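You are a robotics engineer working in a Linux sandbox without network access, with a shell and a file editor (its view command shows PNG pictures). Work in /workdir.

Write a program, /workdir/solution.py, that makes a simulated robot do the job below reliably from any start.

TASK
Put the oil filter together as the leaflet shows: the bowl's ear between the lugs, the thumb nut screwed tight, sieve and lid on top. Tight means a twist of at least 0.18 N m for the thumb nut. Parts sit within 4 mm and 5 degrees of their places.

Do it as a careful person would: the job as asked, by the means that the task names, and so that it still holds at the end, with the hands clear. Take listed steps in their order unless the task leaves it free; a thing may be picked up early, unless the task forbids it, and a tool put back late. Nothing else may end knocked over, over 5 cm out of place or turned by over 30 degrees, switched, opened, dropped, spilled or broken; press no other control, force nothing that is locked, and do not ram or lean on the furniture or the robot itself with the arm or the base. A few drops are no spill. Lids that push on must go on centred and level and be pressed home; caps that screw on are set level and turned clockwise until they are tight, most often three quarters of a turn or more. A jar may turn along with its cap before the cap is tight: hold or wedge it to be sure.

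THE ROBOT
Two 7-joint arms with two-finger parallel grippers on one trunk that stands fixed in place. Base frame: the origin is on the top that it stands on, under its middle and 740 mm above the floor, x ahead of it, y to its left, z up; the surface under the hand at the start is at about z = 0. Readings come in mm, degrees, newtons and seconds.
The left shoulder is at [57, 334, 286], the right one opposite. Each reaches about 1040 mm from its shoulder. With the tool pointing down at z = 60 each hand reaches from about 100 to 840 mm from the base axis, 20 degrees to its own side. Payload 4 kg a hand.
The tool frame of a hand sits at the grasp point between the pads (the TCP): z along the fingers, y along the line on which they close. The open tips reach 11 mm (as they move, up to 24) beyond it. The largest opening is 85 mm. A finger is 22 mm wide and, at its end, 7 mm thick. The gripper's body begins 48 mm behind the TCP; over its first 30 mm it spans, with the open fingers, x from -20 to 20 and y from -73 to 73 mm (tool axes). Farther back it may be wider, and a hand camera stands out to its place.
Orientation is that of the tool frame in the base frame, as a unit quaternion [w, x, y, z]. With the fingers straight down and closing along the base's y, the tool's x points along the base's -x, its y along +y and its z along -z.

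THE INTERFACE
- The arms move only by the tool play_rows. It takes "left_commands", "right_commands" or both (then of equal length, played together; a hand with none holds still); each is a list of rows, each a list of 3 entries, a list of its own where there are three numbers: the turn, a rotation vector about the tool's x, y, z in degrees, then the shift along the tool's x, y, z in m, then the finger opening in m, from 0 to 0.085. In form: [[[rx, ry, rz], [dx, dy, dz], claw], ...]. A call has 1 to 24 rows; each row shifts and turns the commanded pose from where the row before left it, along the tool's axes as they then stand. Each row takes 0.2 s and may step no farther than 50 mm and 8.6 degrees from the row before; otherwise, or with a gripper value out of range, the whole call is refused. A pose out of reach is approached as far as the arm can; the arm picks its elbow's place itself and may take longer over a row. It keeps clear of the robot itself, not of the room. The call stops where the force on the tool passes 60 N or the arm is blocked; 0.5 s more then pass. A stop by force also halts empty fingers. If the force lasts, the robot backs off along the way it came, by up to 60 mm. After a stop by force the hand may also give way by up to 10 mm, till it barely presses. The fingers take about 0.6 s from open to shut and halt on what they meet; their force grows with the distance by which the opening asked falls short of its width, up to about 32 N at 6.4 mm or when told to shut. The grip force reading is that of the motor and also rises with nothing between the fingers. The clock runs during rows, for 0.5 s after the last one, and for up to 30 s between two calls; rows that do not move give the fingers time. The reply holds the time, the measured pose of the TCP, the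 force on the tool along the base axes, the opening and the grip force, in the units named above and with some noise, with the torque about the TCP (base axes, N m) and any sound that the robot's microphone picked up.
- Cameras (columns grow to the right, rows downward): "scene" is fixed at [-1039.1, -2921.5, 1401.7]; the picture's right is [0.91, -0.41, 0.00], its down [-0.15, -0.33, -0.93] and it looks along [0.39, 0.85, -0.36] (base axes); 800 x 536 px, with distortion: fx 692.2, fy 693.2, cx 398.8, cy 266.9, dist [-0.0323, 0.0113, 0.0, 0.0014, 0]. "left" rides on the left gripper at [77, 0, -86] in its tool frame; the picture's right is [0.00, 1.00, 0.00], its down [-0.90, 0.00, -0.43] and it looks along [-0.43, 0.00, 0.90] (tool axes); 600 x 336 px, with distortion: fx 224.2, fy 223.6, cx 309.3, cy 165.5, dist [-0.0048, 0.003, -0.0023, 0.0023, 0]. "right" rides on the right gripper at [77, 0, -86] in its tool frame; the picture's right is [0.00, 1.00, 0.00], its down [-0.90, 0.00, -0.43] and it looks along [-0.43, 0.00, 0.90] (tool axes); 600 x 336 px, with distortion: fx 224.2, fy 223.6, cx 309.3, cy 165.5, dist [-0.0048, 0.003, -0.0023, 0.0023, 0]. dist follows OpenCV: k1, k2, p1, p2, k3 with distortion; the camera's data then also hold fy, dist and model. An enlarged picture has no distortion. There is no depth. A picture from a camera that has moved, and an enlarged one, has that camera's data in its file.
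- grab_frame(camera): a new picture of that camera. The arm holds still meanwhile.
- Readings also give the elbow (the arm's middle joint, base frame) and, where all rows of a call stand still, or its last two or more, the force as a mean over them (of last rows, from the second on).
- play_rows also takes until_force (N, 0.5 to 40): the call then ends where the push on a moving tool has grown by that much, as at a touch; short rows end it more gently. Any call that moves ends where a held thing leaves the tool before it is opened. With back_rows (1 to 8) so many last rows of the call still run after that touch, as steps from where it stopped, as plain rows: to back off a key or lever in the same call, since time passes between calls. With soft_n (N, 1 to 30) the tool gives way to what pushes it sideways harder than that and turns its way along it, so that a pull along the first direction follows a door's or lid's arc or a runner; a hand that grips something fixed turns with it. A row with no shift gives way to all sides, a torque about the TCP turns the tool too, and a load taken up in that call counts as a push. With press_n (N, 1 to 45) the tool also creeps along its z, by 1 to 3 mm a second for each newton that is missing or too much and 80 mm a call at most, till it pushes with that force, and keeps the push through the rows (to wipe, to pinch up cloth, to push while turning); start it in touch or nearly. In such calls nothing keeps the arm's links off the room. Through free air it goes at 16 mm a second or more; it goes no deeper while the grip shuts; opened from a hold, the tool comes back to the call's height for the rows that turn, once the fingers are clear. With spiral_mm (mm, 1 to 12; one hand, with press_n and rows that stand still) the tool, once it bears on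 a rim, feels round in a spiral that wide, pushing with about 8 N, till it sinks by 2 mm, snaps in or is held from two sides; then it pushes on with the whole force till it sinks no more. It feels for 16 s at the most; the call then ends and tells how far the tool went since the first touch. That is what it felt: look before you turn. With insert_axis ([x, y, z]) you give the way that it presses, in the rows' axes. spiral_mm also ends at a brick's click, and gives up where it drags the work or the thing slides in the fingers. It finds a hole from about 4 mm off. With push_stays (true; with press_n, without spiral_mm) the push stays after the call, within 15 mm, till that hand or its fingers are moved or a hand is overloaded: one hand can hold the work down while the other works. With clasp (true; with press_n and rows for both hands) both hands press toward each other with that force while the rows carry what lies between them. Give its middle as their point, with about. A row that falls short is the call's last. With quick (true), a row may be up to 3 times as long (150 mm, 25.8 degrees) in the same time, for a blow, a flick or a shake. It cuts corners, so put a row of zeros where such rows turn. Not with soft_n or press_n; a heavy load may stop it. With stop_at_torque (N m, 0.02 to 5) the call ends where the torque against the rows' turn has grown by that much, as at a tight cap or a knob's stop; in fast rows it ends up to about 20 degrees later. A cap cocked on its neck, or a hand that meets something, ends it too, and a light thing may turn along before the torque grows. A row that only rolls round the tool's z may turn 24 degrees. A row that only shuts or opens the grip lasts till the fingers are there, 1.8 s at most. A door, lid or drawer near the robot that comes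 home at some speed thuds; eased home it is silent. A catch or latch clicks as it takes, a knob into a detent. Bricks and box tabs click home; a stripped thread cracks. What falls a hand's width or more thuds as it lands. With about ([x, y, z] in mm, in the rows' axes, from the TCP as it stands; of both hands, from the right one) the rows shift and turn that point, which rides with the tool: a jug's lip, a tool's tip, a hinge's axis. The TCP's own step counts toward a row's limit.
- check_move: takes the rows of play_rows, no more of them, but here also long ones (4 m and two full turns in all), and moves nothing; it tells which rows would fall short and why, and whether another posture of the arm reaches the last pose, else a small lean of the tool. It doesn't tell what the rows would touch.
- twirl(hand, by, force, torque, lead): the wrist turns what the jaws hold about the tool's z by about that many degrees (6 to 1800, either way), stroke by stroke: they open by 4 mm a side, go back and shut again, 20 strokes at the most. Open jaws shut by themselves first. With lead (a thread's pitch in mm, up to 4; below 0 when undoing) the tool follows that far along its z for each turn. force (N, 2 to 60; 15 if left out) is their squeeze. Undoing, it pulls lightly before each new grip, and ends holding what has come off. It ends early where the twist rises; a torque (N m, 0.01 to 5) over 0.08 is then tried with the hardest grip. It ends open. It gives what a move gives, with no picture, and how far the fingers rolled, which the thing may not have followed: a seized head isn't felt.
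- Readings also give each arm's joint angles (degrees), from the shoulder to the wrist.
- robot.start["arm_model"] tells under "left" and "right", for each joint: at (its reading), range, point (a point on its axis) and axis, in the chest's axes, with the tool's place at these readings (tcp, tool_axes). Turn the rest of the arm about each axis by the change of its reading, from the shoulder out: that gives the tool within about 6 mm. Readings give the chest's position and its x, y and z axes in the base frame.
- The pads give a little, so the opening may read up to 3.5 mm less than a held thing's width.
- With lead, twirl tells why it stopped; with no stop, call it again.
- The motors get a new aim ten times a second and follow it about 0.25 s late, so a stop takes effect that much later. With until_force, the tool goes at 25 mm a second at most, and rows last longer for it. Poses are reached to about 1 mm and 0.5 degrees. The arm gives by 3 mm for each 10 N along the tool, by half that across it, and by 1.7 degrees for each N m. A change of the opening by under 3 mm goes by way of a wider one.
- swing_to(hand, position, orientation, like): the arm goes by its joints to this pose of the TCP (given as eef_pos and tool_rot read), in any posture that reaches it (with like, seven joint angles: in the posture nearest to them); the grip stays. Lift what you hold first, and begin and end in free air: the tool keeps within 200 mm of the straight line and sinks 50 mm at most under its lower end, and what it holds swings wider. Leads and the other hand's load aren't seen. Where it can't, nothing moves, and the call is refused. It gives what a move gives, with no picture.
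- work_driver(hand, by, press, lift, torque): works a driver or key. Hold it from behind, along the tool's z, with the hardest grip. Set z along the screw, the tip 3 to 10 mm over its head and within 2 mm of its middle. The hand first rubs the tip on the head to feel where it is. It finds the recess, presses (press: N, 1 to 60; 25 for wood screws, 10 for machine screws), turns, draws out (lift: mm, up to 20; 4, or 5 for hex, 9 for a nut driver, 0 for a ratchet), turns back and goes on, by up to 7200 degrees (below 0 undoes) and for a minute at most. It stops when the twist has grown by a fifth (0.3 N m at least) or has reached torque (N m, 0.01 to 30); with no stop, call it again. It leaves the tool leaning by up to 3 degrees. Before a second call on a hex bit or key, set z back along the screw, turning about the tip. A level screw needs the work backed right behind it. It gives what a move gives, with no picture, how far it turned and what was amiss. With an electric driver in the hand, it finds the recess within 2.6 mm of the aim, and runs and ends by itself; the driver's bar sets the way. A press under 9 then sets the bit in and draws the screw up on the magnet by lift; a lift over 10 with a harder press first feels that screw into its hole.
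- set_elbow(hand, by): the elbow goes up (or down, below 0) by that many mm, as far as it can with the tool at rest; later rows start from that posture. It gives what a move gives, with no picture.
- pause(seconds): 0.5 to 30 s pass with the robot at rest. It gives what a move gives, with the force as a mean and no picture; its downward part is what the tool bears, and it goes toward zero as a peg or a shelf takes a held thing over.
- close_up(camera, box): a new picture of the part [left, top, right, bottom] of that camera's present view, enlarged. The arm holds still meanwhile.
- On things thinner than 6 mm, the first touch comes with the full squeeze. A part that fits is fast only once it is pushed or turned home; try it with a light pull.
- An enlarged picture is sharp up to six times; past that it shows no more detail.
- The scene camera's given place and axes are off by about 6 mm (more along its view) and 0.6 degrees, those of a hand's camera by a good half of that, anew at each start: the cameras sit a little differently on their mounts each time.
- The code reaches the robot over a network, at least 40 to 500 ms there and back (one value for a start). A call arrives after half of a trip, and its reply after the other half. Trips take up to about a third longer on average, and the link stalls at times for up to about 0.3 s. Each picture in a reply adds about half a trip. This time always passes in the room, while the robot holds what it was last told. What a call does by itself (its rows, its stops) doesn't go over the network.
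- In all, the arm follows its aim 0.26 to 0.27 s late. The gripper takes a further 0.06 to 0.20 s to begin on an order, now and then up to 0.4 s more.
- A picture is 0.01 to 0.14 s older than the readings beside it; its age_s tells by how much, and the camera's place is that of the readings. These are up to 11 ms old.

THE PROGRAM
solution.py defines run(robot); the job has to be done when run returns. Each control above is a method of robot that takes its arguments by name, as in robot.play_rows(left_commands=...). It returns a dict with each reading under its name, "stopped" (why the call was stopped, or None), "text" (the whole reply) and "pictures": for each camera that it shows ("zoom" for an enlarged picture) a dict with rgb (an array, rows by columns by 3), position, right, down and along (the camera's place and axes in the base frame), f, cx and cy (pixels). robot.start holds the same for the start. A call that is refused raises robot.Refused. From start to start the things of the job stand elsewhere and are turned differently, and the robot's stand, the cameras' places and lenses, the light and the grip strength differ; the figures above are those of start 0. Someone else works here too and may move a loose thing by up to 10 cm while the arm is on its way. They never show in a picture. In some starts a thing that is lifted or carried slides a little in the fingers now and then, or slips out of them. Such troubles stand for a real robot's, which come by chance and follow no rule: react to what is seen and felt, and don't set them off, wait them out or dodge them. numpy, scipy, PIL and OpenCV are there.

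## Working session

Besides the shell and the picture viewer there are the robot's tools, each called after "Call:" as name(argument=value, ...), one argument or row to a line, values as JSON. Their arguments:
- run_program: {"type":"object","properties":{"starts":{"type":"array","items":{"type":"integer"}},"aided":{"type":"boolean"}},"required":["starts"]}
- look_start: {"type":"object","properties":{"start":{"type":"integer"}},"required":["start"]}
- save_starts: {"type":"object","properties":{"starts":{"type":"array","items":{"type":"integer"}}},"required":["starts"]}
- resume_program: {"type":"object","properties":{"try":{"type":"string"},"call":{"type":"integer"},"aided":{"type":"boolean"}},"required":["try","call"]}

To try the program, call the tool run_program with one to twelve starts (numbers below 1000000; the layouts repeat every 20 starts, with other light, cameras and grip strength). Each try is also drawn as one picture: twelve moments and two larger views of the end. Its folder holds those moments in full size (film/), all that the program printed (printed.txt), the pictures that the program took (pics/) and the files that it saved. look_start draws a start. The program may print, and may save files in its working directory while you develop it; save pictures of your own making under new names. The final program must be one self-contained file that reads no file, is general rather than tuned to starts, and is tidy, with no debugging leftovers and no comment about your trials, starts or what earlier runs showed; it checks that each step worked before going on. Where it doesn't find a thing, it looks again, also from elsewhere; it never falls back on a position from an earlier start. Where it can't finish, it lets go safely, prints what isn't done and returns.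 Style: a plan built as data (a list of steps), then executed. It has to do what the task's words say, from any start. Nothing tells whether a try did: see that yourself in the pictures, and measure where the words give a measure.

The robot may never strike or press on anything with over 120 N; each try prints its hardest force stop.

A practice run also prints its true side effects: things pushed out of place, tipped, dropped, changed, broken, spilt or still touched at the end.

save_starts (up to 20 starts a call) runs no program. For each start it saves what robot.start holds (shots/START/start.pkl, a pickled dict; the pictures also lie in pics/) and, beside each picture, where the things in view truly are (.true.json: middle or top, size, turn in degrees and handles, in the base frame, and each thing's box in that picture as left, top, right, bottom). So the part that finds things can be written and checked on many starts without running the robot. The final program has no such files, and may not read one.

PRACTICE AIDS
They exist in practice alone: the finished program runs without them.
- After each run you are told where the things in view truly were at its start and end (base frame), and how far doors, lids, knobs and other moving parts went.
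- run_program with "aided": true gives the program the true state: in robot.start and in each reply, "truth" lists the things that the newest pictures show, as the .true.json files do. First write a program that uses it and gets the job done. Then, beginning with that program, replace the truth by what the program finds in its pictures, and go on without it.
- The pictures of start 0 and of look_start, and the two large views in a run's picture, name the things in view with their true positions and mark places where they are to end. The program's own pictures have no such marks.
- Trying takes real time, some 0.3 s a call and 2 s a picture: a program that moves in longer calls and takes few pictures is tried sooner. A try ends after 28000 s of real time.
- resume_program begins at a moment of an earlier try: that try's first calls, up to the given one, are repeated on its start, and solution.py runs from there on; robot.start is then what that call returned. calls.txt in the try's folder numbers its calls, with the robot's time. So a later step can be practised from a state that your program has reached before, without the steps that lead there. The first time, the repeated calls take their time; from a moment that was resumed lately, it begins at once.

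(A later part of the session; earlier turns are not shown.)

```bash
cd /workdir; sed -n 1,360p src/f_job.py
```

```text
# ----------------------------------------------------------------------- job

@dataclass(frozen=True)
class Joint:
    """How a part goes onto its base."""
    part: Part
    base: Part
    seat: float          # its height over the base's underside, once in place
    entry: float         # its height over the seat when it first meets its guide
    spiral: float = 0.0  # how far it may feel round for its guide
    press: float = 0.0   # the force with which it is pressed home


# Where to look from: hand, place on the table, distance and lean.
STATIONS = (("right", (430, -130), 450, 25), ("right", (190, -130), 480, 0),
            ("left", (430, 380), 450, 25), ("left", (190, 380), 480, 0),
            ("right", (330, 100), 420, 25), ("right", (560, -250), 400, 25), ("right", (300, -330), 400, 10),
            ("left", (160, 100), 420, 10), ("left", (520, 560), 420, 25), ("left", (320, 600), 420, 15))
# Views of the lid from which a camera's mount is found: roll, lean, distance, and angles aside and up.
MOUNT_VIEWS = ((-120, 0, 280, 0, 15), (-45, 0, 310, -30, 20), (0, -15, 310, 0, 15), (0, 20, 270, 0, 0),
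               (45, 0, 310, 30, 20), (120, 0, 280, 0, 15))
# Where the middle of a fallen part may be: in the bowl, round its place on the pile, and round a guess.
IN_BOWL = np.array([point for point in np.mgrid[-54:55:4.5, -54:55:4.5, 35:91:5].reshape(3, -1).T
                    if np.hypot(*point[:2]) < max(46, point[2] - 30)])
ON_PILE = np.mgrid[-40:41:5, -40:41:5, -10:36:5].reshape(3, -1).T
NEARBY = np.mgrid[-21:22:3.5, -21:22:3.5, -15:21:5].reshape(3, -1).T
GOOD_SUPPORT = 0.55
APPROACH_SLACK, RELEASE_SLACK = 12.0, 8.0  # by how much the fingers open beyond a part's width
THREADED = 12.0                            # how far a part is to be on its guide before it is let go
TWIST_AIM, TWIST_LEAST = 0.30, 0.24        # N m as read; tight is 0.18, the rest allows for the noise


def upright(part, hold):
    """A hold with the part's own turn left out, unless that turn matters."""
    if part.marker is not None:
        return hold
    return Pose(hold.at, align(-UP, hold.axis) @ hanging(0))


class Job:
    def __init__(self, robot):
        readings = dict(robot.start)
        self.room = Room()
        self.arms = {side: Arm(robot, side, readings, self.room) for side in SHOULDERS}
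        self.arm = self.arms["right"]  # the one at work; the other one rests
        self.failed_grasps = []
        self.disturbed = set()         # parts that the fingers have been at, and that may lie any way up

    # ------------------------------------------------------------- moving

    def travel(self, goal, arm=None):
        """Go to a pose, over whatever lies on the way."""
        arm = arm or self.arm
        arm.lift_elbow()
        outline = arm.outline()
        poses = round_posts(arm.course(goal, low=bool(arm.load)), outline)
        heights = np.array([pose.at[2] + self.room.headway(pose.place(outline), arm.load) for pose in poses])
        heights = np.minimum(np.maximum.accumulate(heights), np.maximum.accumulate(heights[::-1])[::-1])
        heights = np.max([heights, np.r_[heights[1:], 0], np.r_[0, heights[:-1]]], axis=0)
        arm.move(*[pose.raised(height - pose.at[2]) for pose, height in zip(poses, heights)], goal)

    def rest(self, arm):
        if np.linalg.norm(arm.pose.at - arm.rest.at) > 30:
            self.travel(arm.rest, arm)
        if arm.wound_up:
            arm.unwind()

    def use(self, arm):
        for other in self.arms.values():
            if other is not arm or other.wound_up:
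                self.rest(other)
        self.arm = arm

    def cost(self, arm, pose, outline, skip=(), ample=15.0):
        strain = arm.strain(pose)
        return strain + self.room.crowding(pose.place(outline), skip, ample) if strain < np.inf else strain

    def cheapest(self, arm, options, outline, skip=(), ample=15.0):
        """The best of (pose, cost) options once strain and crowding are added; (None, inf) if none will do."""
        best = (None, np.inf)
        for pose, cost in sorted(options, key=lambda option: option[1]):
            if cost < best[1]:
                best = min(best, (pose, cost + self.cost(arm, pose, outline, skip, ample)), key=lambda plan: plan[1])
        return best

    def vantage(self, arm, point, distance, roll=None, lean=15, aside=0, up=10):
        """The best pose from which to see a point, near the roll and lean asked for, and its cost."""
        roll = arm.roll(arm.pose) if roll is None else roll
        options = [(facing(point, distance + farther, arm.outward(point) + turned, leant, aside, up),
                    abs(turned - roll) / 90 + abs(leant - lean) / 20 + farther / 40)
                   for turned in range(-150, 151, 15) for leant in {lean, -15, 0, 15, 25} for farther in (0, 60)]
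        return self.cheapest(arm, options, hand_points(85), ample=50)

    def face(self, point, distance, **wishes):
        """Bring a camera to see the point: the working arm's, unless the other one does it far better."""
        plans = [(*self.vantage(arm, point, distance, **wishes), arm) for arm in self.arms.values()]
        pose, _, arm = min(plans, key=lambda plan: plan[1] + 3 * (plan[2] is not self.arm))
        if pose is None:
            raise Hitch("no camera can be brought to look there")
        self.use(arm)
        arm.grip(85)
        self.travel(pose)

    # ------------------------------------------------------------- seeing

    def view_of(self, part, pose, margin=25.0):
        return self.arm.look(pose.place([0, 0, part.height]), part.radius + margin + 25 * (part.marker is not None))

    def locate(self, view, part, guess, doubt, expected=True):
        """The pose of a standing part, if the picture shows it near the guess; else None.

        Its paint has to agree too, unless the part is expected there and its edges are beyond doubt.
        """
        tilt = 2.0 if part in self.room.pile else 9.0 if part.small or part in self.disturbed else 4.0
        fit = fit_part(view, part, guess, [doubt, doubt, min(doubt, 6), tilt, tilt])
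        if fit.support < GOOD_SUPPORT - 0.1 * (part is POT) or fit.seen < 0.35:
            return None
        if not (expected and fit.support > 0.65 or painted_as(view, part, fit.pose.place([patch(*part.face)]))[0]):
            return None
        if fit.pose.tilt < (3.5 if part.small else 2.5):
            fit = fit_part(view, part, fit.pose.levelled(part.height), [0.5, 0.5, 1, 0, 0])
        return fit.pose

    def examine(self, part, middles):
        """The pose of a part that may lie any way up near one of these points, or None."""
        point, views = middles.mean(0), []
        for roll in (-120, -40, 40, 120):
            self.face(point, 200 + part.radius, roll=roll, lean=0)
            view = self.arm.look(point, max(part.radius, 28) + 36)
            if gap(point, self.room.places[POT].at) < 50 + part.radius and point[2] > 60:
                for other in self.room.pile:
                    view.hide_edges(other, self.room.places[other])
            else:
                self.room.mask(view, skip=[part, LID])
            if view.sees(view.project(middles)).mean() > 0.6:
                views.append(view)
            if len(views) == 3:
                break
        return fit_any_way(views, part, middles) if len(views) > 1 else None

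    def candidates(self, view, part):
        """Take a closer look at each place where the picture may show the part; yields its pose there, or None."""
        last, disturbed = self.room.places.get(part, Pose([0, 0, 0])), part in self.disturbed
        heights = {4.0} if part not in self.room.pile[1:] else set()
        heights |= {last.at[2]} if self.room.aloft(part) else set()
        guesses = [guess for height in heights for guess in likely_places(view, part, height)]
        for guess, score in sorted(guesses, key=lambda guess: -guess[1])[:3]:
            if score > 0.25 and not (disturbed and part.small):
                yield self.locate(self.view_of(part, guess), part, guess.spun(last.spin), 6, expected=False)
            elif score > 0.2 and disturbed and part.small:  # seen from above, it may look the same upside down
                yield self.examine(part, part.middle(guess) + NEARBY)
        heap = likely_heap(view, part, last.at) if disturbed else None
        if heap is not None:
            yield self.examine(part, heap + NEARBY * [part.bulk, part.bulk, 1])

    def spot(self, parts):
        """Look for the parts from where the hand is; returns those that are still missing."""
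        view, missing = self.arm.look(), []
        self.room.leaflet = self.room.leaflet or fit_leaflet(view)
        self.room.mask(view, skip=[*parts, *(self.room.pile if any(map(self.room.aloft, parts)) else ()),
                                   *([LID] if self.disturbed else ())])
        for part in parts:
            pose = next(filter(None, self.candidates(view, part)), None)
            if pose:
                self.room.put(part, pose)
                view.hide_part(part, pose)
            else:
                missing.append(part)
        return missing

    def search_near(self, parts):
        """Look for the parts round their last places; returns those that are still missing."""
        for part, roll in product([part for part in parts if part in self.room.places], (-60, 60)):
            if part in parts:
                self.face(self.room.places[part].at, 380, roll=roll)
                parts = self.spot(parts)
        return parts

    def search_table(self, parts):
        for side, place, distance, lean in STATIONS:
            if not parts and self.room.leaflet:
                break
            self.use(self.arms[side])
            self.arm.grip(85)
            self.travel(facing(np.r_[place, 0.0], distance, 0, lean))
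            parts = self.spot(parts)
        if parts or not self.room.leaflet:
            raise Hitch("can't find the " + ", ".join([part.name for part in parts] or ["leaflet"]))

    def search(self, parts):
        self.search_table(self.search_near(parts))

    def study(self, part, distance=210, **wishes):
        """Look at a part from close by and note its pose; returns the picture."""
        for _ in range(3):
            guess = self.room.places[part]
            self.face(guess.place([0, 0, part.height]), distance + part.radius, **wishes)
            view = self.view_of(part, guess, margin=35)
            pose = self.locate(view, part, guess, 6)
            if pose and part.marker is not None and part not in self.room.pile[1:]:
                pose = fit_spin(view, part, pose, support=0.4)
            if pose:
                self.room.put(part, pose)
                return view
            self.search([part])
        raise Hitch(f"can't make out the {part.name}")

    def calibrate(self, side):
        """Find how a hand's camera sits on its mount, from several views of the lid."""
        arm, sightings = self.arms[side], []
        self.use(arm)
        guess = self.room.places[LID]
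        for roll, lean, distance, aside, up in MOUNT_VIEWS:
            pose = self.vantage(arm, guess.raised(10).at, distance, roll, lean, aside, up)[0]
            if pose:
                self.travel(pose)
                view = arm.look(guess.raised(10).at, 80)
                fit = fit_part(view, LID, guess, [8, 8, 8, 2, 2])
                if fit.support > 0.7 and fit.seen > 0.6:
                    sightings.append((view, fit.pose))
        mount, miss = fit_mount(sightings, LID.edges[0]) if len(sightings) >= 5 else (None, np.inf)
        if miss > 1.2:
            self.search([LID])
            raise Hitch("the views of the lid don't agree")
        arm.mount = mount
        self.room.put(LID, self.locate(sightings[-1][0], LID, guess, 6) or guess)

    # ------------------------------------------------------------ picking

    def seat(self, joint, height=0.0):
        """The pose of a part at this height over its seat."""
        return self.room.places[joint.base].raised(joint.seat + height)

    def best_spin(self, arm, joint, hold, roll=None):
        """The part's turn on its base that suits the hand best, and its cost."""
        part = joint.part
        outline, best = hand_points(part.grip.width + RELEASE_SLACK), (0, np.inf)
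        for spin in [0] if part.marker is not None else range(0, 360, 15):
            low, high = (self.seat(joint, height).spun(spin) @ hold.inverse()
                         for height in (max(joint.entry - THREADED, 0), joint.entry + 70))
            cost = 0 if roll is None else abs(arm.roll(low) - roll) / 150
            if cost < best[1]:
                cost += self.cost(arm, low, outline, [part], ample=6) + self.cost(arm, high, outline, [part], ample=40)
                best = (spin, cost) if cost < best[1] else best
        return best

    def grasps(self, part, grip, slant):
        """The ways of taking a part as it lies, each with a cost for what is unhandy in it."""
        pose = self.room.places[part]
        outline, ground = hand_points(grip.width + APPROACH_SLACK), part.ground(pose)
        for heading, lean in product(range(0, 360, 15), sorted(range(slant, -slant - 1, -10), key=abs)):
            axes = align(UP, pose.axis) @ hanging(heading + bearing(pose.axis) * (pose.tilt > 15), lean)
            for side in (-1, 1) if grip.radius else (0,):
                tips = pose.place([0, 0, grip.z + 9 * abs(np.sin(np.radians(lean)))]) + side * grip.radius * axes[:, 1]
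                grasp = Pose(tips - tip_reach(grip.width) * axes[:, 2], axes)
                cost = abs(lean) / 15 + (180 - grasp.tilt) / 10 + 30 * abs(axes[2, 1])  # closing uphill topples it
                if part.marker is not None and pose.tilt < 15:
                    ear = grasp.local(pose.place([85, 0, 0]))
                    cost += np.hypot(ear[0] - 65, ear[1]) / 50
                if grasp.place(outline)[:, 2].min() > ground:
                    yield grasp, cost + 2 * self.failures(part, grasp)

    def failures(self, part, grasp):
        """How often a grasp like this one has failed."""
        return sum(failed is part and angle_between(grasp.axes[:, 0], other.axes[:, 0]) < 40
                   for failed, other in self.failed_grasps)

    def plan_grasp(self, joint, view=None):
        """The arm and the grasp that are best for taking the part and for setting it in place."""
        part, pose = joint.part, self.room.places[joint.part]
        outline, placing = hand_points(part.grip.width + APPROACH_SLACK), {}
        options, best = sorted(self.grasps(part, part.grip, 30), key=lambda option: option[1]), (None, None, np.inf)
        for arm in sorted(self.arms.values(), key=lambda arm: gap(arm.shoulder, pose.at)):
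            for grasp, cost in options:
                cost += (0.3 + 1.5 * bool(view)) * (arm is not self.arm) + gap(arm.shoulder, pose.at) / 500
                if cost < best[2]:
                    cost += abs(arm.roll(grasp)) / 300 + self.cost(arm, grasp, outline, [part])
                if cost < best[2]:
                    cost += arm.strain(grasp.raised(90))
                    cost += 40 * clutter(view, part, grasp) if view and part.grip.z < 8 else 0
                if cost < best[2]:
                    hold = upright(part, grasp.inverse() @ pose)
                    key = (arm, *np.round(hold.at), *np.round(hold.axes[0], 2))
                    if key not in placing:
                        placing[key] = self.best_spin(arm, joint, hold)[1]
                    best = min(best, (arm, grasp, cost + placing[key]), key=lambda plan: plan[2])
        if best[0] is None:
            raise Hitch(f"no hand can get at the {part.name}")
        return best[:2]

    def check_hold(self):
        """Find how the part sits in the fingers."""
        arm, part = self.arm, self.arm.load
        view = self.view_of(part, arm.pose @ arm.hold, margin=12)
        guess = view.tool @ arm.hold
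        frame = align(-view.tool.axis, guess.axis) @ view.tool.axes
        for doubt in (1, 3):
            fit = fit_part(view, part, guess, [2 * doubt, 0.7 * doubt, 2 * doubt, 1.5, 3 * doubt], frame)
            if fit.support > GOOD_SUPPORT:
                break
        if fit.support < 0.4:
            raise Hitch(f"the {part.name} doesn't sit right in the fingers")
        turned = part.marker is not None and fit_spin(view, part, fit.pose, support=0.45, within=12)
        arm.hold = upright(part, view.tool.inverse() @ (turned or fit.pose))

    def hover(self, joint):
        """Bring a hand over the part and look once more; returns the grasp."""
        part = joint.part
        self.use(min(self.arms.values(), key=lambda arm: gap(arm.shoulder, self.room.places[part].at)
                     + 100 * (arm is not self.arm)))
        view = self.study(part)
        view.hide_part(part, self.room.places[part])
        for _ in range(3):
            arm, grasp = self.plan_grasp(joint, view)
            before = self.room.places[part]
            self.use(arm)
            arm.grip(85)
            self.travel(grasp.raised(part.height - part.grip.z + 45))
            pose = self.locate(self.view_of(part, before), part, before, 2)
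            if pose is None or gap(pose.at, before.at) > 6:
                self.failed_grasps.append((part, grasp))
                raise Hitch(f"the {part.name} is no longer where it was")
            self.room.put(part, pose)
            if angle_between(pose.axis, before.axis) < 6:
                break
        return Pose(pose.at, align(before.axis, pose.axis)) @ grasp.shifted(-before.at)

    def take(self, part, grasp, width):
        """Come down on the part with the fingers ajar, close them on this width and lift it a little."""
        arm = self.arm
        self.disturbed.add(part)
        self.failed_grasps.append((part, grasp))
        if not arm.feel(grasp):
            arm.home_in(grasp, 1.8)
        elif np.linalg.norm(arm.pose.at - grasp.at) < 4.5:
            arm.move(arm.pose.raised(2.5 + tip_reach(width) - tip_reach(arm.opening)))
        else:
            raise Hitch(f"the fingers met something beside the {part.name}")
        arm.grip(0)
        if not -min(4, width / 2) < arm.width - width < 4:
            raise Hitch(f"the fingers missed the {part.name}")
        self.failed_grasps.pop()
        arm.load, arm.hold, arm.span = part, arm.pose.inverse() @ self.room.places[part], width
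        arm.move(arm.pose.raised(20), step=10)

    def pick(self, joint):
        grasp, part = self.hover(joint), joint.part
        self.arm.grip(part.grip.width + APPROACH_SLACK)
        self.arm.move(grasp.raised(part.height - part.grip.z + 10))
        self.take(part, grasp, part.grip.width)
        self.check_hold()

    # ------------------------------------------------------------ placing

    def over_seat(self, joint, spin, height):
        """The tool pose that holds the part at this height over its seat."""
        return self.seat(joint, height).spun(spin) @ self.arm.hold.inverse()

    def lookout(self, joint, spin):
        """A pose from which the camera sees the base past the held part."""
```

```bash
cd /workdir; sed -n 361,704p src/f_job.py; cat src/x_dbg.py
```

```text
        arm, part, base = self.arm, joint.part, joint.base
        over = self.over_seat(joint, spin, base.height + (34 if base is POT else 22) - joint.seat)
        middle, options = self.seat(joint).at, []
        back = -25 * level(bearing(over.axes[:, 0])) * (part is BOWL)
        for side in [0] if part.small else [np.sign(arm.hold.at[1])] if part.grip.radius else [-1, 1]:
            for turned in range(-120, 121, 20):
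                for higher in (0, 50):
                    aside = over.shifted(side * 135 * level(bearing(over.axes[:, 1])) + back - middle)
                    pose = Pose(middle + higher * UP).spun(turned) @ aside
                    options.append((pose, abs(turned) / 40 + higher / 100 + gap(pose.at, arm.pose.at) / 120))
        pose, _ = self.cheapest(arm, options, arm.outline(), [part], ample=20)
        if pose is None:
            raise Hitch(f"there is no room to look past the {part.name}")
        return pose

    def sight_base(self, joint, spin):
        """Carry the part to its base, and find the base anew."""
        arm, base = self.arm, joint.base
        for _ in range(4):
            guess = self.room.places[base]
            self.travel(self.lookout(joint, spin))
            self.check_hold()
            view = self.view_of(base, guess, margin=15)
            view.hide_part(joint.part, view.tool @ arm.hold)
            pose = self.locate(view, base, guess, 4)
            if pose:
                sight = pose.place([0, 0, base.height]) - view.camera.at  # its height is better known than its distance
                pose = pose.shifted(sight * (guess.at[2] - pose.at[2]) / sight[2])
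                turned = base is POT and fit_spin(view, base, pose, support=0.65)
                self.room.put(base, turned or pose)
                return
            view = arm.look()
            view.hide_part(joint.part, view.tool @ arm.hold)
            places = [place for place, score in likely_places(view, base, guess.at[2])
                      if score > 0.12 and gap(place.at, guess.at) < 150]
            if places:
                self.room.put(base, Pose(places[0].at, guess.axes))
        raise Hitch(f"can't see the {base.name} past the {joint.part.name}")

    def line_up(self, joint, spin):
        """Hold the part just over its guide; returns whether the way there was free."""
        arm, base = self.arm, joint.base
        self.travel(self.over_seat(joint, spin, joint.entry + 25))
        if arm.feel(self.over_seat(joint, spin, joint.entry + 5), step=5):
            return False
        for _ in range(3):
            if joint.part.small:
                view = self.view_of(base, self.room.places[base], margin=8)
                view.hide_part(joint.part, view.tool @ arm.hold)
                pose = self.locate(view, base, self.room.places[base], 1.5)
                if pose is None:
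                    return False
                self.room.put(base, pose)
            self.check_hold()
            start, goal = arm.pose, self.over_seat(joint, spin, joint.entry + 5)
            arm.move(goal)
            if gap(start.at, goal.at) < 1.5:
                break
        return True

    def insert(self, joint, spin):
        """Lower the part onto its guide; returns whether it went on."""
        arm, part = self.arm, joint.part
        lowest, enough = -4.0, max(2.5, joint.entry / 3)
        if joint.entry > 20:  # it slides down the rest of the stud by itself; the knuckles stay out of the bowl
            hand = self.room.places[BOWL].local(
                self.over_seat(joint, spin, 0).place(hand_points(part.grip.width + RELEASE_SLACK)))
            too_wide = hand[np.hypot(hand[:, 0], hand[:, 1]) > BOWL.bore - 3]
            lowest = np.clip(BOWL.height + 3 - too_wide[:, 2].min(), lowest, joint.entry - THREADED)
            enough = joint.entry - THREADED / 2

        def is_on():
            return (arm.pose @ arm.hold).at[2] - self.seat(joint).at[2] < enough

        arm.feel(self.over_seat(joint, spin, lowest), step=1.5)
        if joint.spiral and not is_on():
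            arm.play([STILL] * 3, press_n=8, spiral_mm=joint.spiral)
            if part is NUT:
                self.check_hold()
        return is_on()

    def centre(self, joint):
        """Nudge the held part to the middle of the play that its seat leaves."""
        arm = self.arm
        miss = (self.seat(joint).at - (arm.pose @ arm.hold).at) * [1, 1, 0]
        if 0.8 < np.linalg.norm(miss) < 3.5:  # with more, the base must have moved along
            arm.home_in(arm.pose.shifted(miss + UP), 0.9)

    def place(self, joint):
        arm, part = self.arm, joint.part
        spin, cost = self.best_spin(arm, joint, arm.hold, 130 if part is NUT else arm.roll(arm.pose))
        if cost == np.inf:
            raise Hitch(f"the {part.name} can't be set in place as it is held")
        for offset in (0, 2, -2, 0, 4, -4):  # an ear that has met a lug is tried to either side
            self.sight_base(joint, spin)
            if self.line_up(joint, spin + offset) and self.insert(joint, spin + offset):
                break
            arm.move(arm.pose.raised(20), step=10)
        else:
            raise Hitch(f"the {part.name} won't go on")
        if not part.small:
            self.centre(joint)
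        if joint.press:
            arm.play([STILL] * 5, press_n=joint.press)
        if part is NUT:
            self.stroke((arm.pose @ arm.hold).at)
        arm.release(part.grip.width + RELEASE_SLACK)
        self.room.places[part] = self.seat(joint)
        arm.move(arm.pose.raised(45), step=15)

    def is_home(self, joint, pose):
        seat = self.seat(joint)
        return (np.linalg.norm(pose.at - seat.at) < 6 and abs(pose.at[2] - seat.at[2]) < 3 and pose.tilt < 2.5
                and (joint.part.marker is None or abs(wrap(pose.spin - seat.spin)) < 8))

    def sits(self, joint, agree=any):
        """Whether the part is seen in its place; a small one in any or in all of three views."""
        part = joint.part
        if part.small:
            return agree(shows_face(self.study(BOWL, distance=170, roll=roll, lean=0), part, self.seat(joint))
                         for roll in (None, -70, 70))
        self.study(part)
        return self.is_home(joint, self.room.places[part])

    def assemble(self, joint):
        part = joint.part
        if not (part in self.disturbed and self.recover(joint)):
            self.pick(joint)
            self.place(joint)
            if not self.sits(joint):
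                raise Hitch(f"the {part.name} isn't in its place")
        self.disturbed.discard(part)
        self.room.add_to_pile(part)

    # ------------------------------------------------------ after a mishap

    def rim_grasps(self, part):
        """The ways of taking a small part by its rim, however it lies; those that help to right it cost less."""
        pose, (radius, low, high) = self.room.places[part], part.drums[0]
        outline, ground = hand_points(2 * radius), part.ground(pose)
        for angle in range(0, 360, 15):
            across = align(UP, pose.axis) @ level(bearing(pose.axis) + angle)
            for lean in range(-60, 61, 10) if abs(across[2]) < 0.2 else ():
                axes = align(level(bearing(across)), across) @ hanging(bearing(across) + 90, lean)
                nearest = (pose.place([0, 0, (low + high) / 2])
                           - (high - low) / 2 * abs(pose.axis @ axes[:, 2]) * axes[:, 2])
                for depth, shift in product((2.5, 5, 10), (0, -4, 4, -8, 8)):
                    grasp = Pose(nearest + axes @ [shift, 0, depth - tip_reach(2 * radius)], axes)
                    if grasp.place(outline)[:, 2].min() > ground + 1:
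                        yield grasp, (angle_between(-grasp.axis, pose.axis) / 20 + 8 / depth + abs(shift) / 8
                                      + 10 * abs(across[2]) + 2 * self.failures(part, grasp))

    def set_upright(self, part):
        """Take a part that lies askew or in the bowl, and put it on the table as upright as can be."""
        pose, plans = self.room.places[part], []
        ways = [(list(self.grasps(part, grip, grip.slant)), grip.width, (part.height - grip.z + 15) * pose.axis)
                for grip in part.grips if pose.tilt < grip.slant + 40]
        if part.small:
            ways.append((list(self.rim_grasps(part)), 2 * part.drums[0][0], (part.radius + 15) * UP))
        for (grasps, width, standoff), arm in product(ways, self.arms.values()):
            outline = np.vstack([hand_points(width), hand_points(width + RELEASE_SLACK)])
            grasp, cost = self.cheapest(arm, grasps, outline, [part], ample=6)
            plans.append((cost + (arm is not self.arm), arm, grasp, width, standoff))
        cost, arm, grasp, width, standoff = min(plans, key=lambda plan: plan[0], default=[np.inf] * 5)
        if cost == np.inf:
            raise Hitch(f"no hand can get at the {part.name} as it lies")
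        self.use(arm)
        arm.grip(width + (RELEASE_SLACK if part.small else 2 * APPROACH_SLACK))
        self.travel(grasp.shifted(standoff))
        self.take(part, grasp, width)
        self.let_go()

    def find_again(self, joint):
        """Find a part that may have fallen; returns whether it is in its place."""
        part, last = joint.part, self.room.places[joint.part]
        pose = self.examine(part, part.middle(last) + NEARBY) if last.tilt > 45 else None
        missing = not pose and self.search_near([part])
        if missing and part.small:
            self.study(BOWL)
            pose = self.examine(part, self.room.places[BOWL].place(IN_BOWL))
            if np.linalg.norm(pose.at - self.seat(joint).at) < 4.5 if pose else self.sits(joint, all):
                self.room.put(part, self.seat(joint))
                return True
        elif missing and self.room.aloft(part):
            pose = self.examine(part, part.middle(self.seat(joint)) + ON_PILE)
        if pose:
            self.room.put(part, pose)
            return False
        self.search_table(missing)
        near_seat = np.linalg.norm(self.room.places[part].at - self.seat(joint).at) < 6
        return near_seat and not part.small and self.sits(joint)

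    def recover(self, joint):
        """Returns whether a part is in its place after a hitch. If not, it is left fit to be picked."""
        part = joint.part
        for _ in range(4):
            if self.find_again(joint):
                return True
            pose = self.room.places[part]
            if pose.tilt < 15 and not (part.small and pose.at[2] > 35):
                return False
            self.set_upright(part)
        raise Hitch(f"the {part.name} won't stand upright")

    # ----------------------------------------------------------- screwing

    def stroke(self, axis):
        """Turn the held nut clockwise till the wrist nears its stop; returns why it stopped sooner, or None."""
        arm, start = self.arm, self.arm.pose
        goals = [Pose(axis).spun(-turned) @ start.shifted(-axis) for turned in np.arange(8, arm.roll(start) + 136, 8)]
        return arm.follow(goals, press_n=8, stop_at_torque=0.12)

    def snug(self):
        """Turn the seated nut on in small steps; returns the greatest twist that the wrist felt."""
        arm, twist = self.arm, 0.0
        for _ in range(int(min(arm.roll(arm.pose) + 150, 80) // 4)):
            arm.play([([0, 0, 2], np.zeros(3))] * 2 + [STILL] * 2, press_n=8)
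            twist = max(twist, arm.reading("wrist_torque")[2])
            if twist > TWIST_AIM:
                break
        return twist

    def tighten(self):
        self.study(BOWL)
        top = self.room.places[BOWL].place([0, 0, 77.5])
        self.use(min(self.arms.values(),
                     key=lambda arm: arm.strain(Pose(top, hanging(arm.outward(top)))) + 0.5 * (arm is not self.arm)))
        arm = self.arm
        arm.grip(NUT.grip.width + APPROACH_SLACK)
        self.travel(Pose(top + 40 * UP, hanging(arm.outward(top) + 135)))
        bowl = self.locate(self.view_of(BOWL, self.room.places[BOWL], margin=0), BOWL, self.room.places[BOWL], 2)
        if bowl is None:
            raise Hitch("the bowl is no longer where it was")
        self.room.put(BOWL, bowl)
        grasp = Pose([*bowl.at[:2], top[2]], arm.pose.axes)
        if arm.feel(grasp, step=4):
            raise Hitch("the fingers met something on their way to the nut")
        twists = [0.0]
        for _ in range(14):
            arm.grip(0)
            if abs(arm.width - NUT.grip.width) > 3:
                raise Hitch("the fingers missed the nut")
            if self.stroke(arm.pose.at):
                twists.append(self.snug())
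            arm.release(NUT.grip.width + APPROACH_SLACK)
            if max(twists) > (TWIST_AIM if len(twists) < 3 else TWIST_LEAST):
                break
            back = 135 - arm.roll(arm.pose)
            arm.play([([0, 0, -back / (back // 24 + 1)], np.zeros(3))] * int(back // 24 + 1))
            arm.move(grasp)
        else:
            raise Hitch("the nut doesn't come tight")
        arm.move(arm.pose.raised(45), step=15)
        print(f"The nut was tightened to {max(twists):.2f} N m.")

    # ------------------------------------------------------------ the end

    def ways_down(self):
        """Tool poses that stand the held part on the table; the more upright, the less they cost."""
        arm, here, outline = self.arm, self.arm.pose, self.arm.outline()
        spots = [(self.room.homes[part].at, 0) for part in (arm.load, *self.room.pile[1:])]
        spots += [(spot, 1.5) for spot in table_grid(60, 0) if gap(spot, here.at) < 200 and spot[0] > 140]
        for lean in range(-70, 71, 10):
            heights = outline @ hanging(0, lean)[2] - 12 * (outline[:, 2] < -30)  # the hand's body keeps off the table
            fall = heights[outline[:, 2] > 0].min() - heights.min()
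            for (spot, cost), roll in product(spots, range(-150, 151, 30)):
                turned = Pose([0, 0, 0], hanging(arm.outward(spot) + roll, lean))
                part = turned @ arm.hold
                yield (turned.shifted([*spot[:2] - part.at[:2], -heights.min()]),
                       cost + part.tilt / (10 if arm.load.small else 3) + abs(lean) / 40 + fall / 3
                       + abs(roll - arm.roll(here)) / 200 + gap(spot, here.at) / 300)

    def set_down(self):
        """Put the held part on the table, or down where it is if no way there is open."""
        arm, part = self.arm, self.arm.load
        for _ in range(3):
            pose, _ = self.cheapest(arm, self.ways_down(), arm.outline(), [part], ample=30)
            with suppress(Hitch):
                if pose:
                    self.travel(pose.raised(15))
                break
            if not arm.load:
                return
        arm.feel(arm.pose.raised(-arm.pose.place(arm.outline())[:, 2].min() - 3), step=3)
        self.room.places[part] = arm.pose @ arm.hold

    def let_go(self):
        """Empty the hand and lift it out of the way."""
        arm = self.arm
        if arm.load:
            self.set_down()
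        if arm.opening == 0:
            arm.release(min(arm.width + RELEASE_SLACK, 85))
        arm.move(arm.pose.raised(self.room.headway(arm.pose.place(arm.outline()), None)), step=15)

    def clear_hands(self):
        for arm in self.arms.values():
            self.rest(arm)


# ---------------------------------------------------------------------- plan

PLAN = (
    ("find the lid", Job.search, [LID]),
    ("calibrate the left camera", Job.calibrate, "left"),
    ("calibrate the right camera", Job.calibrate, "right"),
    ("find the other parts", Job.search, PARTS[1:]),
    ("look at the pot", Job.study, POT),
    ("set the bowl in the pot, its ear between the lugs", Job.assemble, Joint(BOWL, POT, seat=44, entry=12)),
    ("put the felt disc on the stud", Job.assemble, Joint(FELT, BOWL, seat=4, entry=56)),
    ("put the cartridge on the stud", Job.assemble, Joint(CARTRIDGE, BOWL, seat=12, entry=48)),
    ("put the pressure plate on the stud", Job.assemble, Joint(PLATE, BOWL, seat=34, entry=26)),
    ("start the thumb nut on the stud", Job.assemble, Joint(NUT, BOWL, seat=54, entry=6, spiral=3.5)),
    ("screw the thumb nut tight", Job.tighten),
    ("set the sieve on the bowl", Job.assemble, Joint(SIEVE, BOWL, seat=70.5, entry=11.5, spiral=3.5)),
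    ("put the lid on", Job.assemble, Joint(LID, SIEVE, seat=18, entry=8, spiral=3.5, press=12)),
    ("take the hands clear", Job.clear_hands),
)
TRIES = 8


def attempt(job, name, action, *arguments):
    """Carry out one step of the plan, afresh after each hitch; returns whether it worked."""
    for count in range(TRIES):
        try:
            if count:
                job.let_go()
            action(job, *arguments)
            return True
        except Hitch as hitch:
            print(f"{name}: {hitch}")
    return False


def run(robot):
    job = Job(robot)
    for index, step in enumerate(PLAN):
        if not attempt(job, *step):
            with suppress(Hitch):
                job.let_go()
                job.clear_hands()
            print("Not done: " + "; ".join(name for name, *_ in PLAN[index:]))
            return
    print("The oil filter is put together.")


import pickle, time, traceback
np.set_printoptions(suppress=True,precision=2,linewidth=200)
_LOG=open('log.txt','w'); _N=[0]; _T={}; _t=[0]
def log(*a): print(*a,file=_LOG,flush=True)
_print=print
def print(*a,**k):
    if a and a[0]=='twist': log('>>>',*a)
    elif not k: log('>>>',*a); _print(f'[{_t[0]:.0f}]',*[str(x)[:150] for x in a])
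    else: _print(*a,**k)
def true_pose(t):
    p={p.name:p for p in PARTS}[t['name']]; c=np.array(t['centre'],float); y=t['yaw']
    c=c-(12.2*level(y) if p is POT else 13.5*level(y) if p is BOWL else 0)-UP*(56 if p is POT else p.height/2)
    return Pose(c,turn([0,0,y]))
def show(f): return f'{f.pose.at.round(2)} tilt {f.pose.tilt:.1f} spin {f.pose.spin:.2f} sup {f.support:.2f} seen {f.seen:.2f}'
_call=Arm.call
def call(self,name,**k):
    try: r=_call(self,name,**k)
    except Hitch as h: log('REFUSED',h); raise
    _N[0]+=1; _t[0]=r.get('t',_t[0])
    if r.get('pictures'):
        _T.clear(); _T.update({t['name']:t for t in r.get('truth') or []})
        for key,p in r['pictures'].items():
            p=dict(p); p['width']=self.width; p['mount']=self.mount.copy(); p['truth']=r.get('truth'); p['side']=self.side; p['hold']=None if not self.load else (self.load.name,self.hold.at,self.hold.axes)
            pickle.dump(p,open(f'p{_N[0]:03d}.pkl','wb'))
        log(f'  #{_N[0]} {self.side[0]} {name}')
        return r
    o={a:b for a,b in k.items() if 'commands' not in a}; n=sum(len(b) for a,b in k.items() if 'commands' in a)
    log(f'  #{_N[0]} {self.side[0]} {name[:4]} {n} {o or ""} t={r["t"]}',self.pose.at.round(1),f'roll {self.roll(self.pose):.0f} lean {180-self.pose.tilt:.1f} w',self.width,'F',self.reading('wrist_force'),'T',self.reading('wrist_torque'),'J',self.reading('joint angles').round().astype(int),'dE',int(np.linalg.norm(self.reading('elbow')-self.elbow(self.pose.place([0,0,-HAND])))),'' if not r['stopped'] else 'STOP '+r['stopped'][:130],r.get('heard') or '')
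    if 'spiral_mm' in k or 'reach' in r['text'] or 'short' in r['text'] or 'sound' in r['text'] or 'hear' in r['text']: log('        text',[l for l in r['text'].split('\n') if not l.startswith(('left_','right_','t:','chest','truth'))][:4])
    return r
Arm.call=call
_fp=fit_part
def fit_part(view,part,guess,spread,frame=np.eye(3)):
    f=_fp(view,part,guess,spread,frame); t=_T.get(part.name); e=''
    if t: e=f'err {(f.pose.place([0,0,part.height/2])-true_pose(t).raised(part.height/2).at).round(1)} ttilt {t["tilt"]} tyaw {t["yaw"]}'
    log('      fit',part.name,show(f),e); pickle.dump((_N[0],part.name,guess.at,guess.axes,spread,frame,f.pose.at,f.pose.axes,f.support,f.seen,view.free),_FITS); _FITS.flush(); return f
_FITS=open('fits.pkl','wb')
_fs=fit_spin
def fit_spin(view,part,pose,**k):
    f=_fs(view,part,pose,**k); log('      spin',part.name,f and f'{f.spin:.2f}'); return f
_fm=fit_mount
def fit_mount(*a):
    r=_fm(*a); log('      mount',r); return r
def _wrap(name):
    f=getattr(Job,name)
    def g(self,*a,**k):
        t=time.time(); log(f'{name}',*[getattr(getattr(x,'part',x),'name','') for x in a]); r=f(self,*a,**k)
        if name in('insert','sits','stroke','snug','recover'): log('   ->',name,r)
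        if name=='plan_grasp': log('   ->',r[0].side,r[1].at,'roll',round(r[0].roll(r[1])),'lean',round(180-r[1].tilt),f'{time.time()-t:.1f}s')
        return r
    setattr(Job,name,g)
for _n in 'search study hover plan_grasp pick place sight_base line_up insert sits stroke snug let_go recover examine set_upright set_down'.split(): _wrap(_n)

_follow=Arm.follow
def follow(self,goals,step=35.0,**o):
    r=_follow(self,goals,step,**o); m=self.pose.at-goals[-1].at
    if not r: log('        miss',m.round(1),turn_vector(self.pose.axes@goals[-1].axes.T).round(1))
    return r
Arm.follow=follow
_fa=fit_any_way
def fit_any_way(views,part,middles):
    t0=time.time(); p=_fa(views,part,middles); t=_T.get(part.name)
    log('      anyfit',part.name,len(views),None if not p else f'{p.place([0,0,part.height/2]).round(1)} tilt {p.tilt:.0f}','true',t and (t['centre'],t['tilt']),f'{time.time()-t0:.0f}s'); return p
```

```bash
cd /workdir; cat t_bw2.py; echo ------; cat t_bw3.py; echo ------; cat t_bw4.py; echo -----; cat t_off.py; echo -----; cat t_ins.py; echo ----; cat dev.py; ls runs | tail -15; cat lg.sh
```

```text
exec(open('fv.py').read().split('if __name__')[0])
A=pickle.load(open('bw.pkl','rb'))
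for a in A:
    for k in ('bowl','pot','true'): a[k]=Pose(*a[k])
def wall(view,pose,r=66,z0=0):
    eye=pose.local(view.camera.at); b=bearing(eye); half=np.degrees(np.arccos(min(r/np.hypot(*eye[:2]),1)))
    foot=ring(r,z0); foot=foot[foot[:,:2]@eye[:2]>r*r]
    sides=[np.r_[r*level(b+s*half)+z*UP,UP,0,0,0] for s in (-1,1) for z in range(4,98,3)]
    return np.vstack([foot,sides])
if __name__=='__main__':
    ims=[]
    for i in map(int,sys.argv[1:]):
        a=A[i]; v=V(f"{a['run']}/p{a['n']:03d}"); im=v.rgb[...,::-1].copy()
        pot=Pose([*a['true'].at[:2],0],a['true'].axes)
        draw(v,wall(v,pot),pot,im); draw(v,POT.marker,pot,im,(0,0,255)); draw(v,ring(66,58),a['bowl'],im,(255,0,255)); draw(v,BOWL.marker,a['bowl'],im,(0,255,255))
        cv2.putText(im,f"{a['run']}/{a['n']} {a['ok']}",(3,14),0,0.5,(0,255,255),1); ims.append(im)
    mont(ims,2,'v/a.png',1.5)
------
exec(open('t_bw2.py').read().rsplit('if __name__',1)[0])
import multiprocessing as mp
FL=ring(66,57.8,(1,62.5,82))
def hide_held(v,pose):
    v.hide(pose.place(np.vstack([ring(67,55)[:,:3],ring(67,59)[:,:3],ring(63,82)[:,:3],ring(62.5,45)[:,:3]])))
    v.hide(pose.place(box_corners((60,95),(-8.6,8.6),(55.5,58.5))))
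def one(a):
    v=V(f"{a['run']}/p{a['n']:03d}"); g=a['bowl']; frame=align(-v.tool.axis,g.axis)@v.tool.axes
    b=fit_edges(v,np.vstack([*BOWL.edges,FL]),g,[2,.7,2,1.5,3,0],frame)
    bp=fit_spin(v,BOWL,b.pose,support=.45,within=12) or b.pose
    hide_held(v,bp)
    p0=Pose([*a['pot'].at[:2],-0.5],a['pot'].axes)
    W=wall(v,p0); rim=ring(65.8,99.4); eye=p0.local(v.camera.at); rim=rim[rim[:,:2]@eye[:2]>66*66]
    f=fit_edges(v,np.vstack([W,POT.marker]),p0,[1.5,1.5,0.7,0,0,0.5])
    out=[]
    for B,Pp in ((a['bowl'],a['pot']),(bp,f.pose)):
        r=[]
        for d in (a['d1'],a['d2']):
            rel=Pp.inverse()@B.shifted(d); r+= [rel.at[0],rel.at[1],rel.place([76,0,57])[1]]
        out.append(r)
    return a['run'][4:],a['n'],a['ok'],np.array(out),f.support,f.seen,b.support,(b.pose.at-g.at),(a['bowl'].at+a['d2'])[2],a['true'].local(f.pose.at)
if __name__=='__main__':
    cv2.setNumThreads(1)
    R=mp.Pool(2).map(one,A)
    np.set_printoptions(precision=1,sign=' ')
    for r in sorted(R,key=lambda r:(r[2],r[3][1,2])): print(r[0][5:],r[1],'T' if r[2] else 'F','old',r[3][0,:3],'new',r[3][1,:3],'end',r[3][1,3:],f'sup {r[4]:.2f} seen {r[5]:.2f} z {r[8]:.0f}',r[9][:2])
------
exec(open('fv.py').read().split('if __name__')[0])
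import re
np.set_printoptions(precision=1,sign=' ')
def vec(s): return np.array([float(x) for x in re.search(r'\[([^\]]*)\]',s).group(1).split()])
S=[];Lk=[];H=[]
for d in sorted(glob.glob('runs/029_*')+glob.glob('runs/030_*')):
    run=d[5:]; L=open(d+'/log.txt').read().split('\n'); F=fits(run)
    num=lambda i:int([re.search(r'#(\d+)',x).group(1) for x in L[:i] if 'close_up' in x][-1])
    def tr(n,name): return true_pose([t for t in P(f'{run}/p{n:03d}')['truth'] if t['name']==name][0])
    i=[k for k,l in enumerate(L) if l.startswith('pick strainer')][0]; n=num(i)
    f=[f for f in F if f[0]==n][-1]; T=tr(n,'oil pot'); T.at+=0.6*T.axes[:,0]
    s=f[6]-T.at; z0=f[6][2]; sp=float([x for x in L[:i] if 'spin oil pot' in x][-1].split()[-1])
    out=f'{run[9:]} study {s} {wrap(sp-T.spin):4.1f}'; S.append([*s,wrap(sp-T.spin)])
    ins=[k for k,l in enumerate(L) if l.startswith('insert strainer')]
    if ins:
        n=num(ins[0]); f=[f for f in F if f[1]=='oil pot' and f[0]<n][-1]; v=V(f'{run}/p{f[0]:03d}'); T=tr(f[0],'oil pot'); T.at+=0.6*T.axes[:,0]
        sight=f[6]+100*UP-v.camera.at; at=f[6]+sight*(z0-f[6][2])/sight[2]; Lk.append([*(at-T.at)[:2],*(f[6]-T.at)[:2]])
        b=[f for f in F if f[0]==n][-1]; B=tr(n,'strainer bowl'); v=V(f'{run}/p{n:03d}'); h=turn([0,0,bearing(v.tool.axes[:,0])])
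        hs=[x for x in L[:ins[0]] if 'spin strainer' in x][-1].split()[-1]; bs=Pose(b[6],b[7]).spin if hs=='None' else float(hs)
        e=Pose(b[6],b[7]).place([0,0,41])-B.raised(41).at; H.append([*(h.T@e),wrap(bs-B.spin),*(e-(at-T.at))[:2],*(e-s)[:2]])
        out+=f' look {(at-T.at)[:2]} raw {(f[6]-T.at)} held {e} tool {(h.T@e)[:2]} spin {wrap(bs-B.spin):4.1f} {hs!="None"} seen {b[9]:.2f} '+[x for x in L[ins[0]:] if x.startswith(('   -> insert','>>>'))][0][-5:]
    print(out)
np.set_printoptions(precision=2)
for A in S,Lk,H: print(np.mean(A,0),np.std(A,0))
-----
import re,glob,sys,numpy as np
np.set_printoptions(suppress=True,precision=1,linewidth=200,sign=' ')
def vec(s): return np.array([float(x) for x in re.search(r'\[([^\]]*)\]',s).group(1).split()])
for part,base in (('strainer bowl','oil pot'),('crumb sieve','strainer bowl'),('oil pot lid','crumb sieve')):
    print(part); A=[]
    for d in sorted(glob.glob('runs/028_*')+glob.glob('runs/031_*')):
        L=open(d+'/log.txt').read().split('\n')
        ins=[i for i,l in enumerate(L) if l.startswith('insert '+part)]
        if not ins: continue
        i=ins[-1]
        isfit=lambda l,n: l.strip().startswith('fit '+n+' [')
        b=[vec(l) for l in L[:i] if isfit(l,base)][-1]
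        hi=[k for k in range(i) if isfit(L[k],part)][-1]
        tcp=lambda l: vec(l[l.index(' t=')+3:])
        isplay=lambda l: ' play ' in l and l.startswith('  #')
        t0=tcp([l for l in L[:hi] if isplay(l)][-1]); h=vec(L[hi])
        t1=tcp([l for l in L[:i] if isplay(l)][-1])
        s=[k for k in range(i,len(L)) if L[k].startswith('sits')]
        if not s: continue
        s=s[0]; pl=[l for l in L[i:s] if isplay(l)]
        t2=tcp(pl[-3]); roll=float(re.search(r'roll (\S+)',pl[-3]).group(1)); side=pl[-3].split()[1]
        post=[vec(l) for l in L[s:] if isfit(l,part)][1]
        r=[(h-b)[:2],(h+t1-t0-b)[:2],(h+t2-t0-b)[:2],(post-b)[:2]]
        A.append(r); print(' ',d[5:],side,f'roll {roll:5.0f}','held',r[0],'lined',r[1],'down',r[2],'after',r[3],'spiral' if any('spiral' in l for l in pl) else '')
    A=np.array(A); print('  mean',A.mean(0).ravel(),'rms',np.sqrt((A**2).sum(2).mean(0)))
-----
import re,glob,sys
for d in sorted(sum([glob.glob(f'runs/{r}_*') for r in sys.argv[1:]],[])):
    L=open(d+'/log.txt').read().split('\n'); out={}; cur=None; g=[]
    for i,l in enumerate(L):
        if l.startswith('plan_grasp strainer'):
            m=re.search(r'-> (\w+) .*roll (\S+) lean (\S+)',L[i+1]); 
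            if m: g.append(f'{m.group(1)[0]}{m.group(2)}/{m.group(3)}')
        if l.startswith('insert '): cur=l.split()[-1]; sp=''
        if 'spiral_mm' in l: sp='s'
        if l.startswith('   -> insert'): out[cur]=out.get(cur,'')+sp+l.split()[-1][0]
    seen=[re.search(r'seen (\S+)',l).group(1) for a,b,l in zip(L,L[1:],L[2:]) if 'fit strainer' in l and float(re.search(r'\[([^\]]*)\]',l).group(1).split()[2])>120]
    print(d[5:],' '.join(g).ljust(26),(seen or [''])[0],{k:v for k,v in out.items() if v!='T'})
----
import pickle,time,glob,sys,json,os
for f in ('a_base','b_parts','c_view'): exec(open(f'/workdir/src/{f}.py').read())
from mont import mont
MR=np.array([-0.02,0.35,-4.22,0.16,-0.19,-0.84]); ML=np.array([-1.2,-2.13,0.76,0.21,0.04,0.17])
def P(f):
    a,b=f.split('/'); return pickle.load(open(glob.glob(f'/workdir/runs/{a}*')[0]+'/'+b+'.pkl','rb'))
def V(f,m=None,w=85):
    p=P(f); v=View(p,p['mount'] if m is None else m,p.get('width',w)); v.p=p; return v
def draw(v,edges,pose,im=None,col=(0,255,0)):
    if im is None:
        im=v.rgb[...,::-1].copy(); cs,_=cv2.findContours(v.free,cv2.RETR_LIST,cv2.CHAIN_APPROX_SIMPLE); cv2.drawContours(im,cs,-1,(255,0,0),1)
    px=v.project(pose.place(edges[:,:3])); ok=unhidden(v,edges,pose)&v.sees(px)
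    for u,w in px[ok]: im[int(round(w)),int(round(u))]=col
    return im
def show(f): return f'{f.pose.at.round(2)} tilt {f.pose.tilt:.1f} spin {f.pose.spin:.2f} sup {f.support:.2f} seen {f.seen:.2f}'
def pics(run,nums,cols=2,out='v/a.png',scale=1.0):
    ims=[]
    for n in nums:
        im=np.ascontiguousarray(P(f'{run}/p{n:03d}')['rgb'][...,::-1]); cv2.putText(im,f'{run}/{n}',(3,14),0,0.5,(0,255,255),1); ims.append(im)
    mont(ims,cols,out,scale)
np.set_printoptions(suppress=True,precision=2,linewidth=170)
BYNAME={p.name:p for p in PARTS}
def true_pose(t):
    p=BYNAME[t['name']]; c=np.array(t['centre'],float); y=t['yaw']
    if p is POT: c=c-12.2*level(y)-UP*56
    elif p is BOWL: c=c-13.5*level(y)-UP*41
    else: c=c-UP*p.height/2
    return Pose(c,turn([0,0,y]))
def dataset():
    M=pickle.load(open('/workdir/mounts.pkl','rb'))
    for d in sorted(glob.glob('/workdir/runs/015_*')):
        idx,T=pickle.load(open(d+'/idx.pkl','rb')); r=d.split('/')[-1]
        def get(n,cal=True,r=r):
            p=P(f'{r}/p{n:03d}'); return V(f'{r}/p{n:03d}',M[r,p['side']] if cal else np.zeros(6))
        yield r,idx,T,get
031_start203
031_start204
031_start205
032_start206
032_start207
032_start208
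032_start209
032_start210
032_start211
032_start212
032_start213
032_start214
032_start215
032_start216
032_start217
#!/bin/bash
# lg.sh RUN 'from-pattern' N [occurrence]
f=$(ls -d /workdir/runs/$1*| head -1)/log.txt
n=$(grep -n -- "$2" $f | sed -n "${4:-1}p" | cut -d: -f1)
tail -n +$n $f | head -n $3 | sed -e "s/{'until_force': 5.0}/UF/; s/stopped in row/row/; s/ ttilt/ tt/; s/charcoal //; s/strainer //; s/pressure //; s/  */ /g" | cut -c1-150
```

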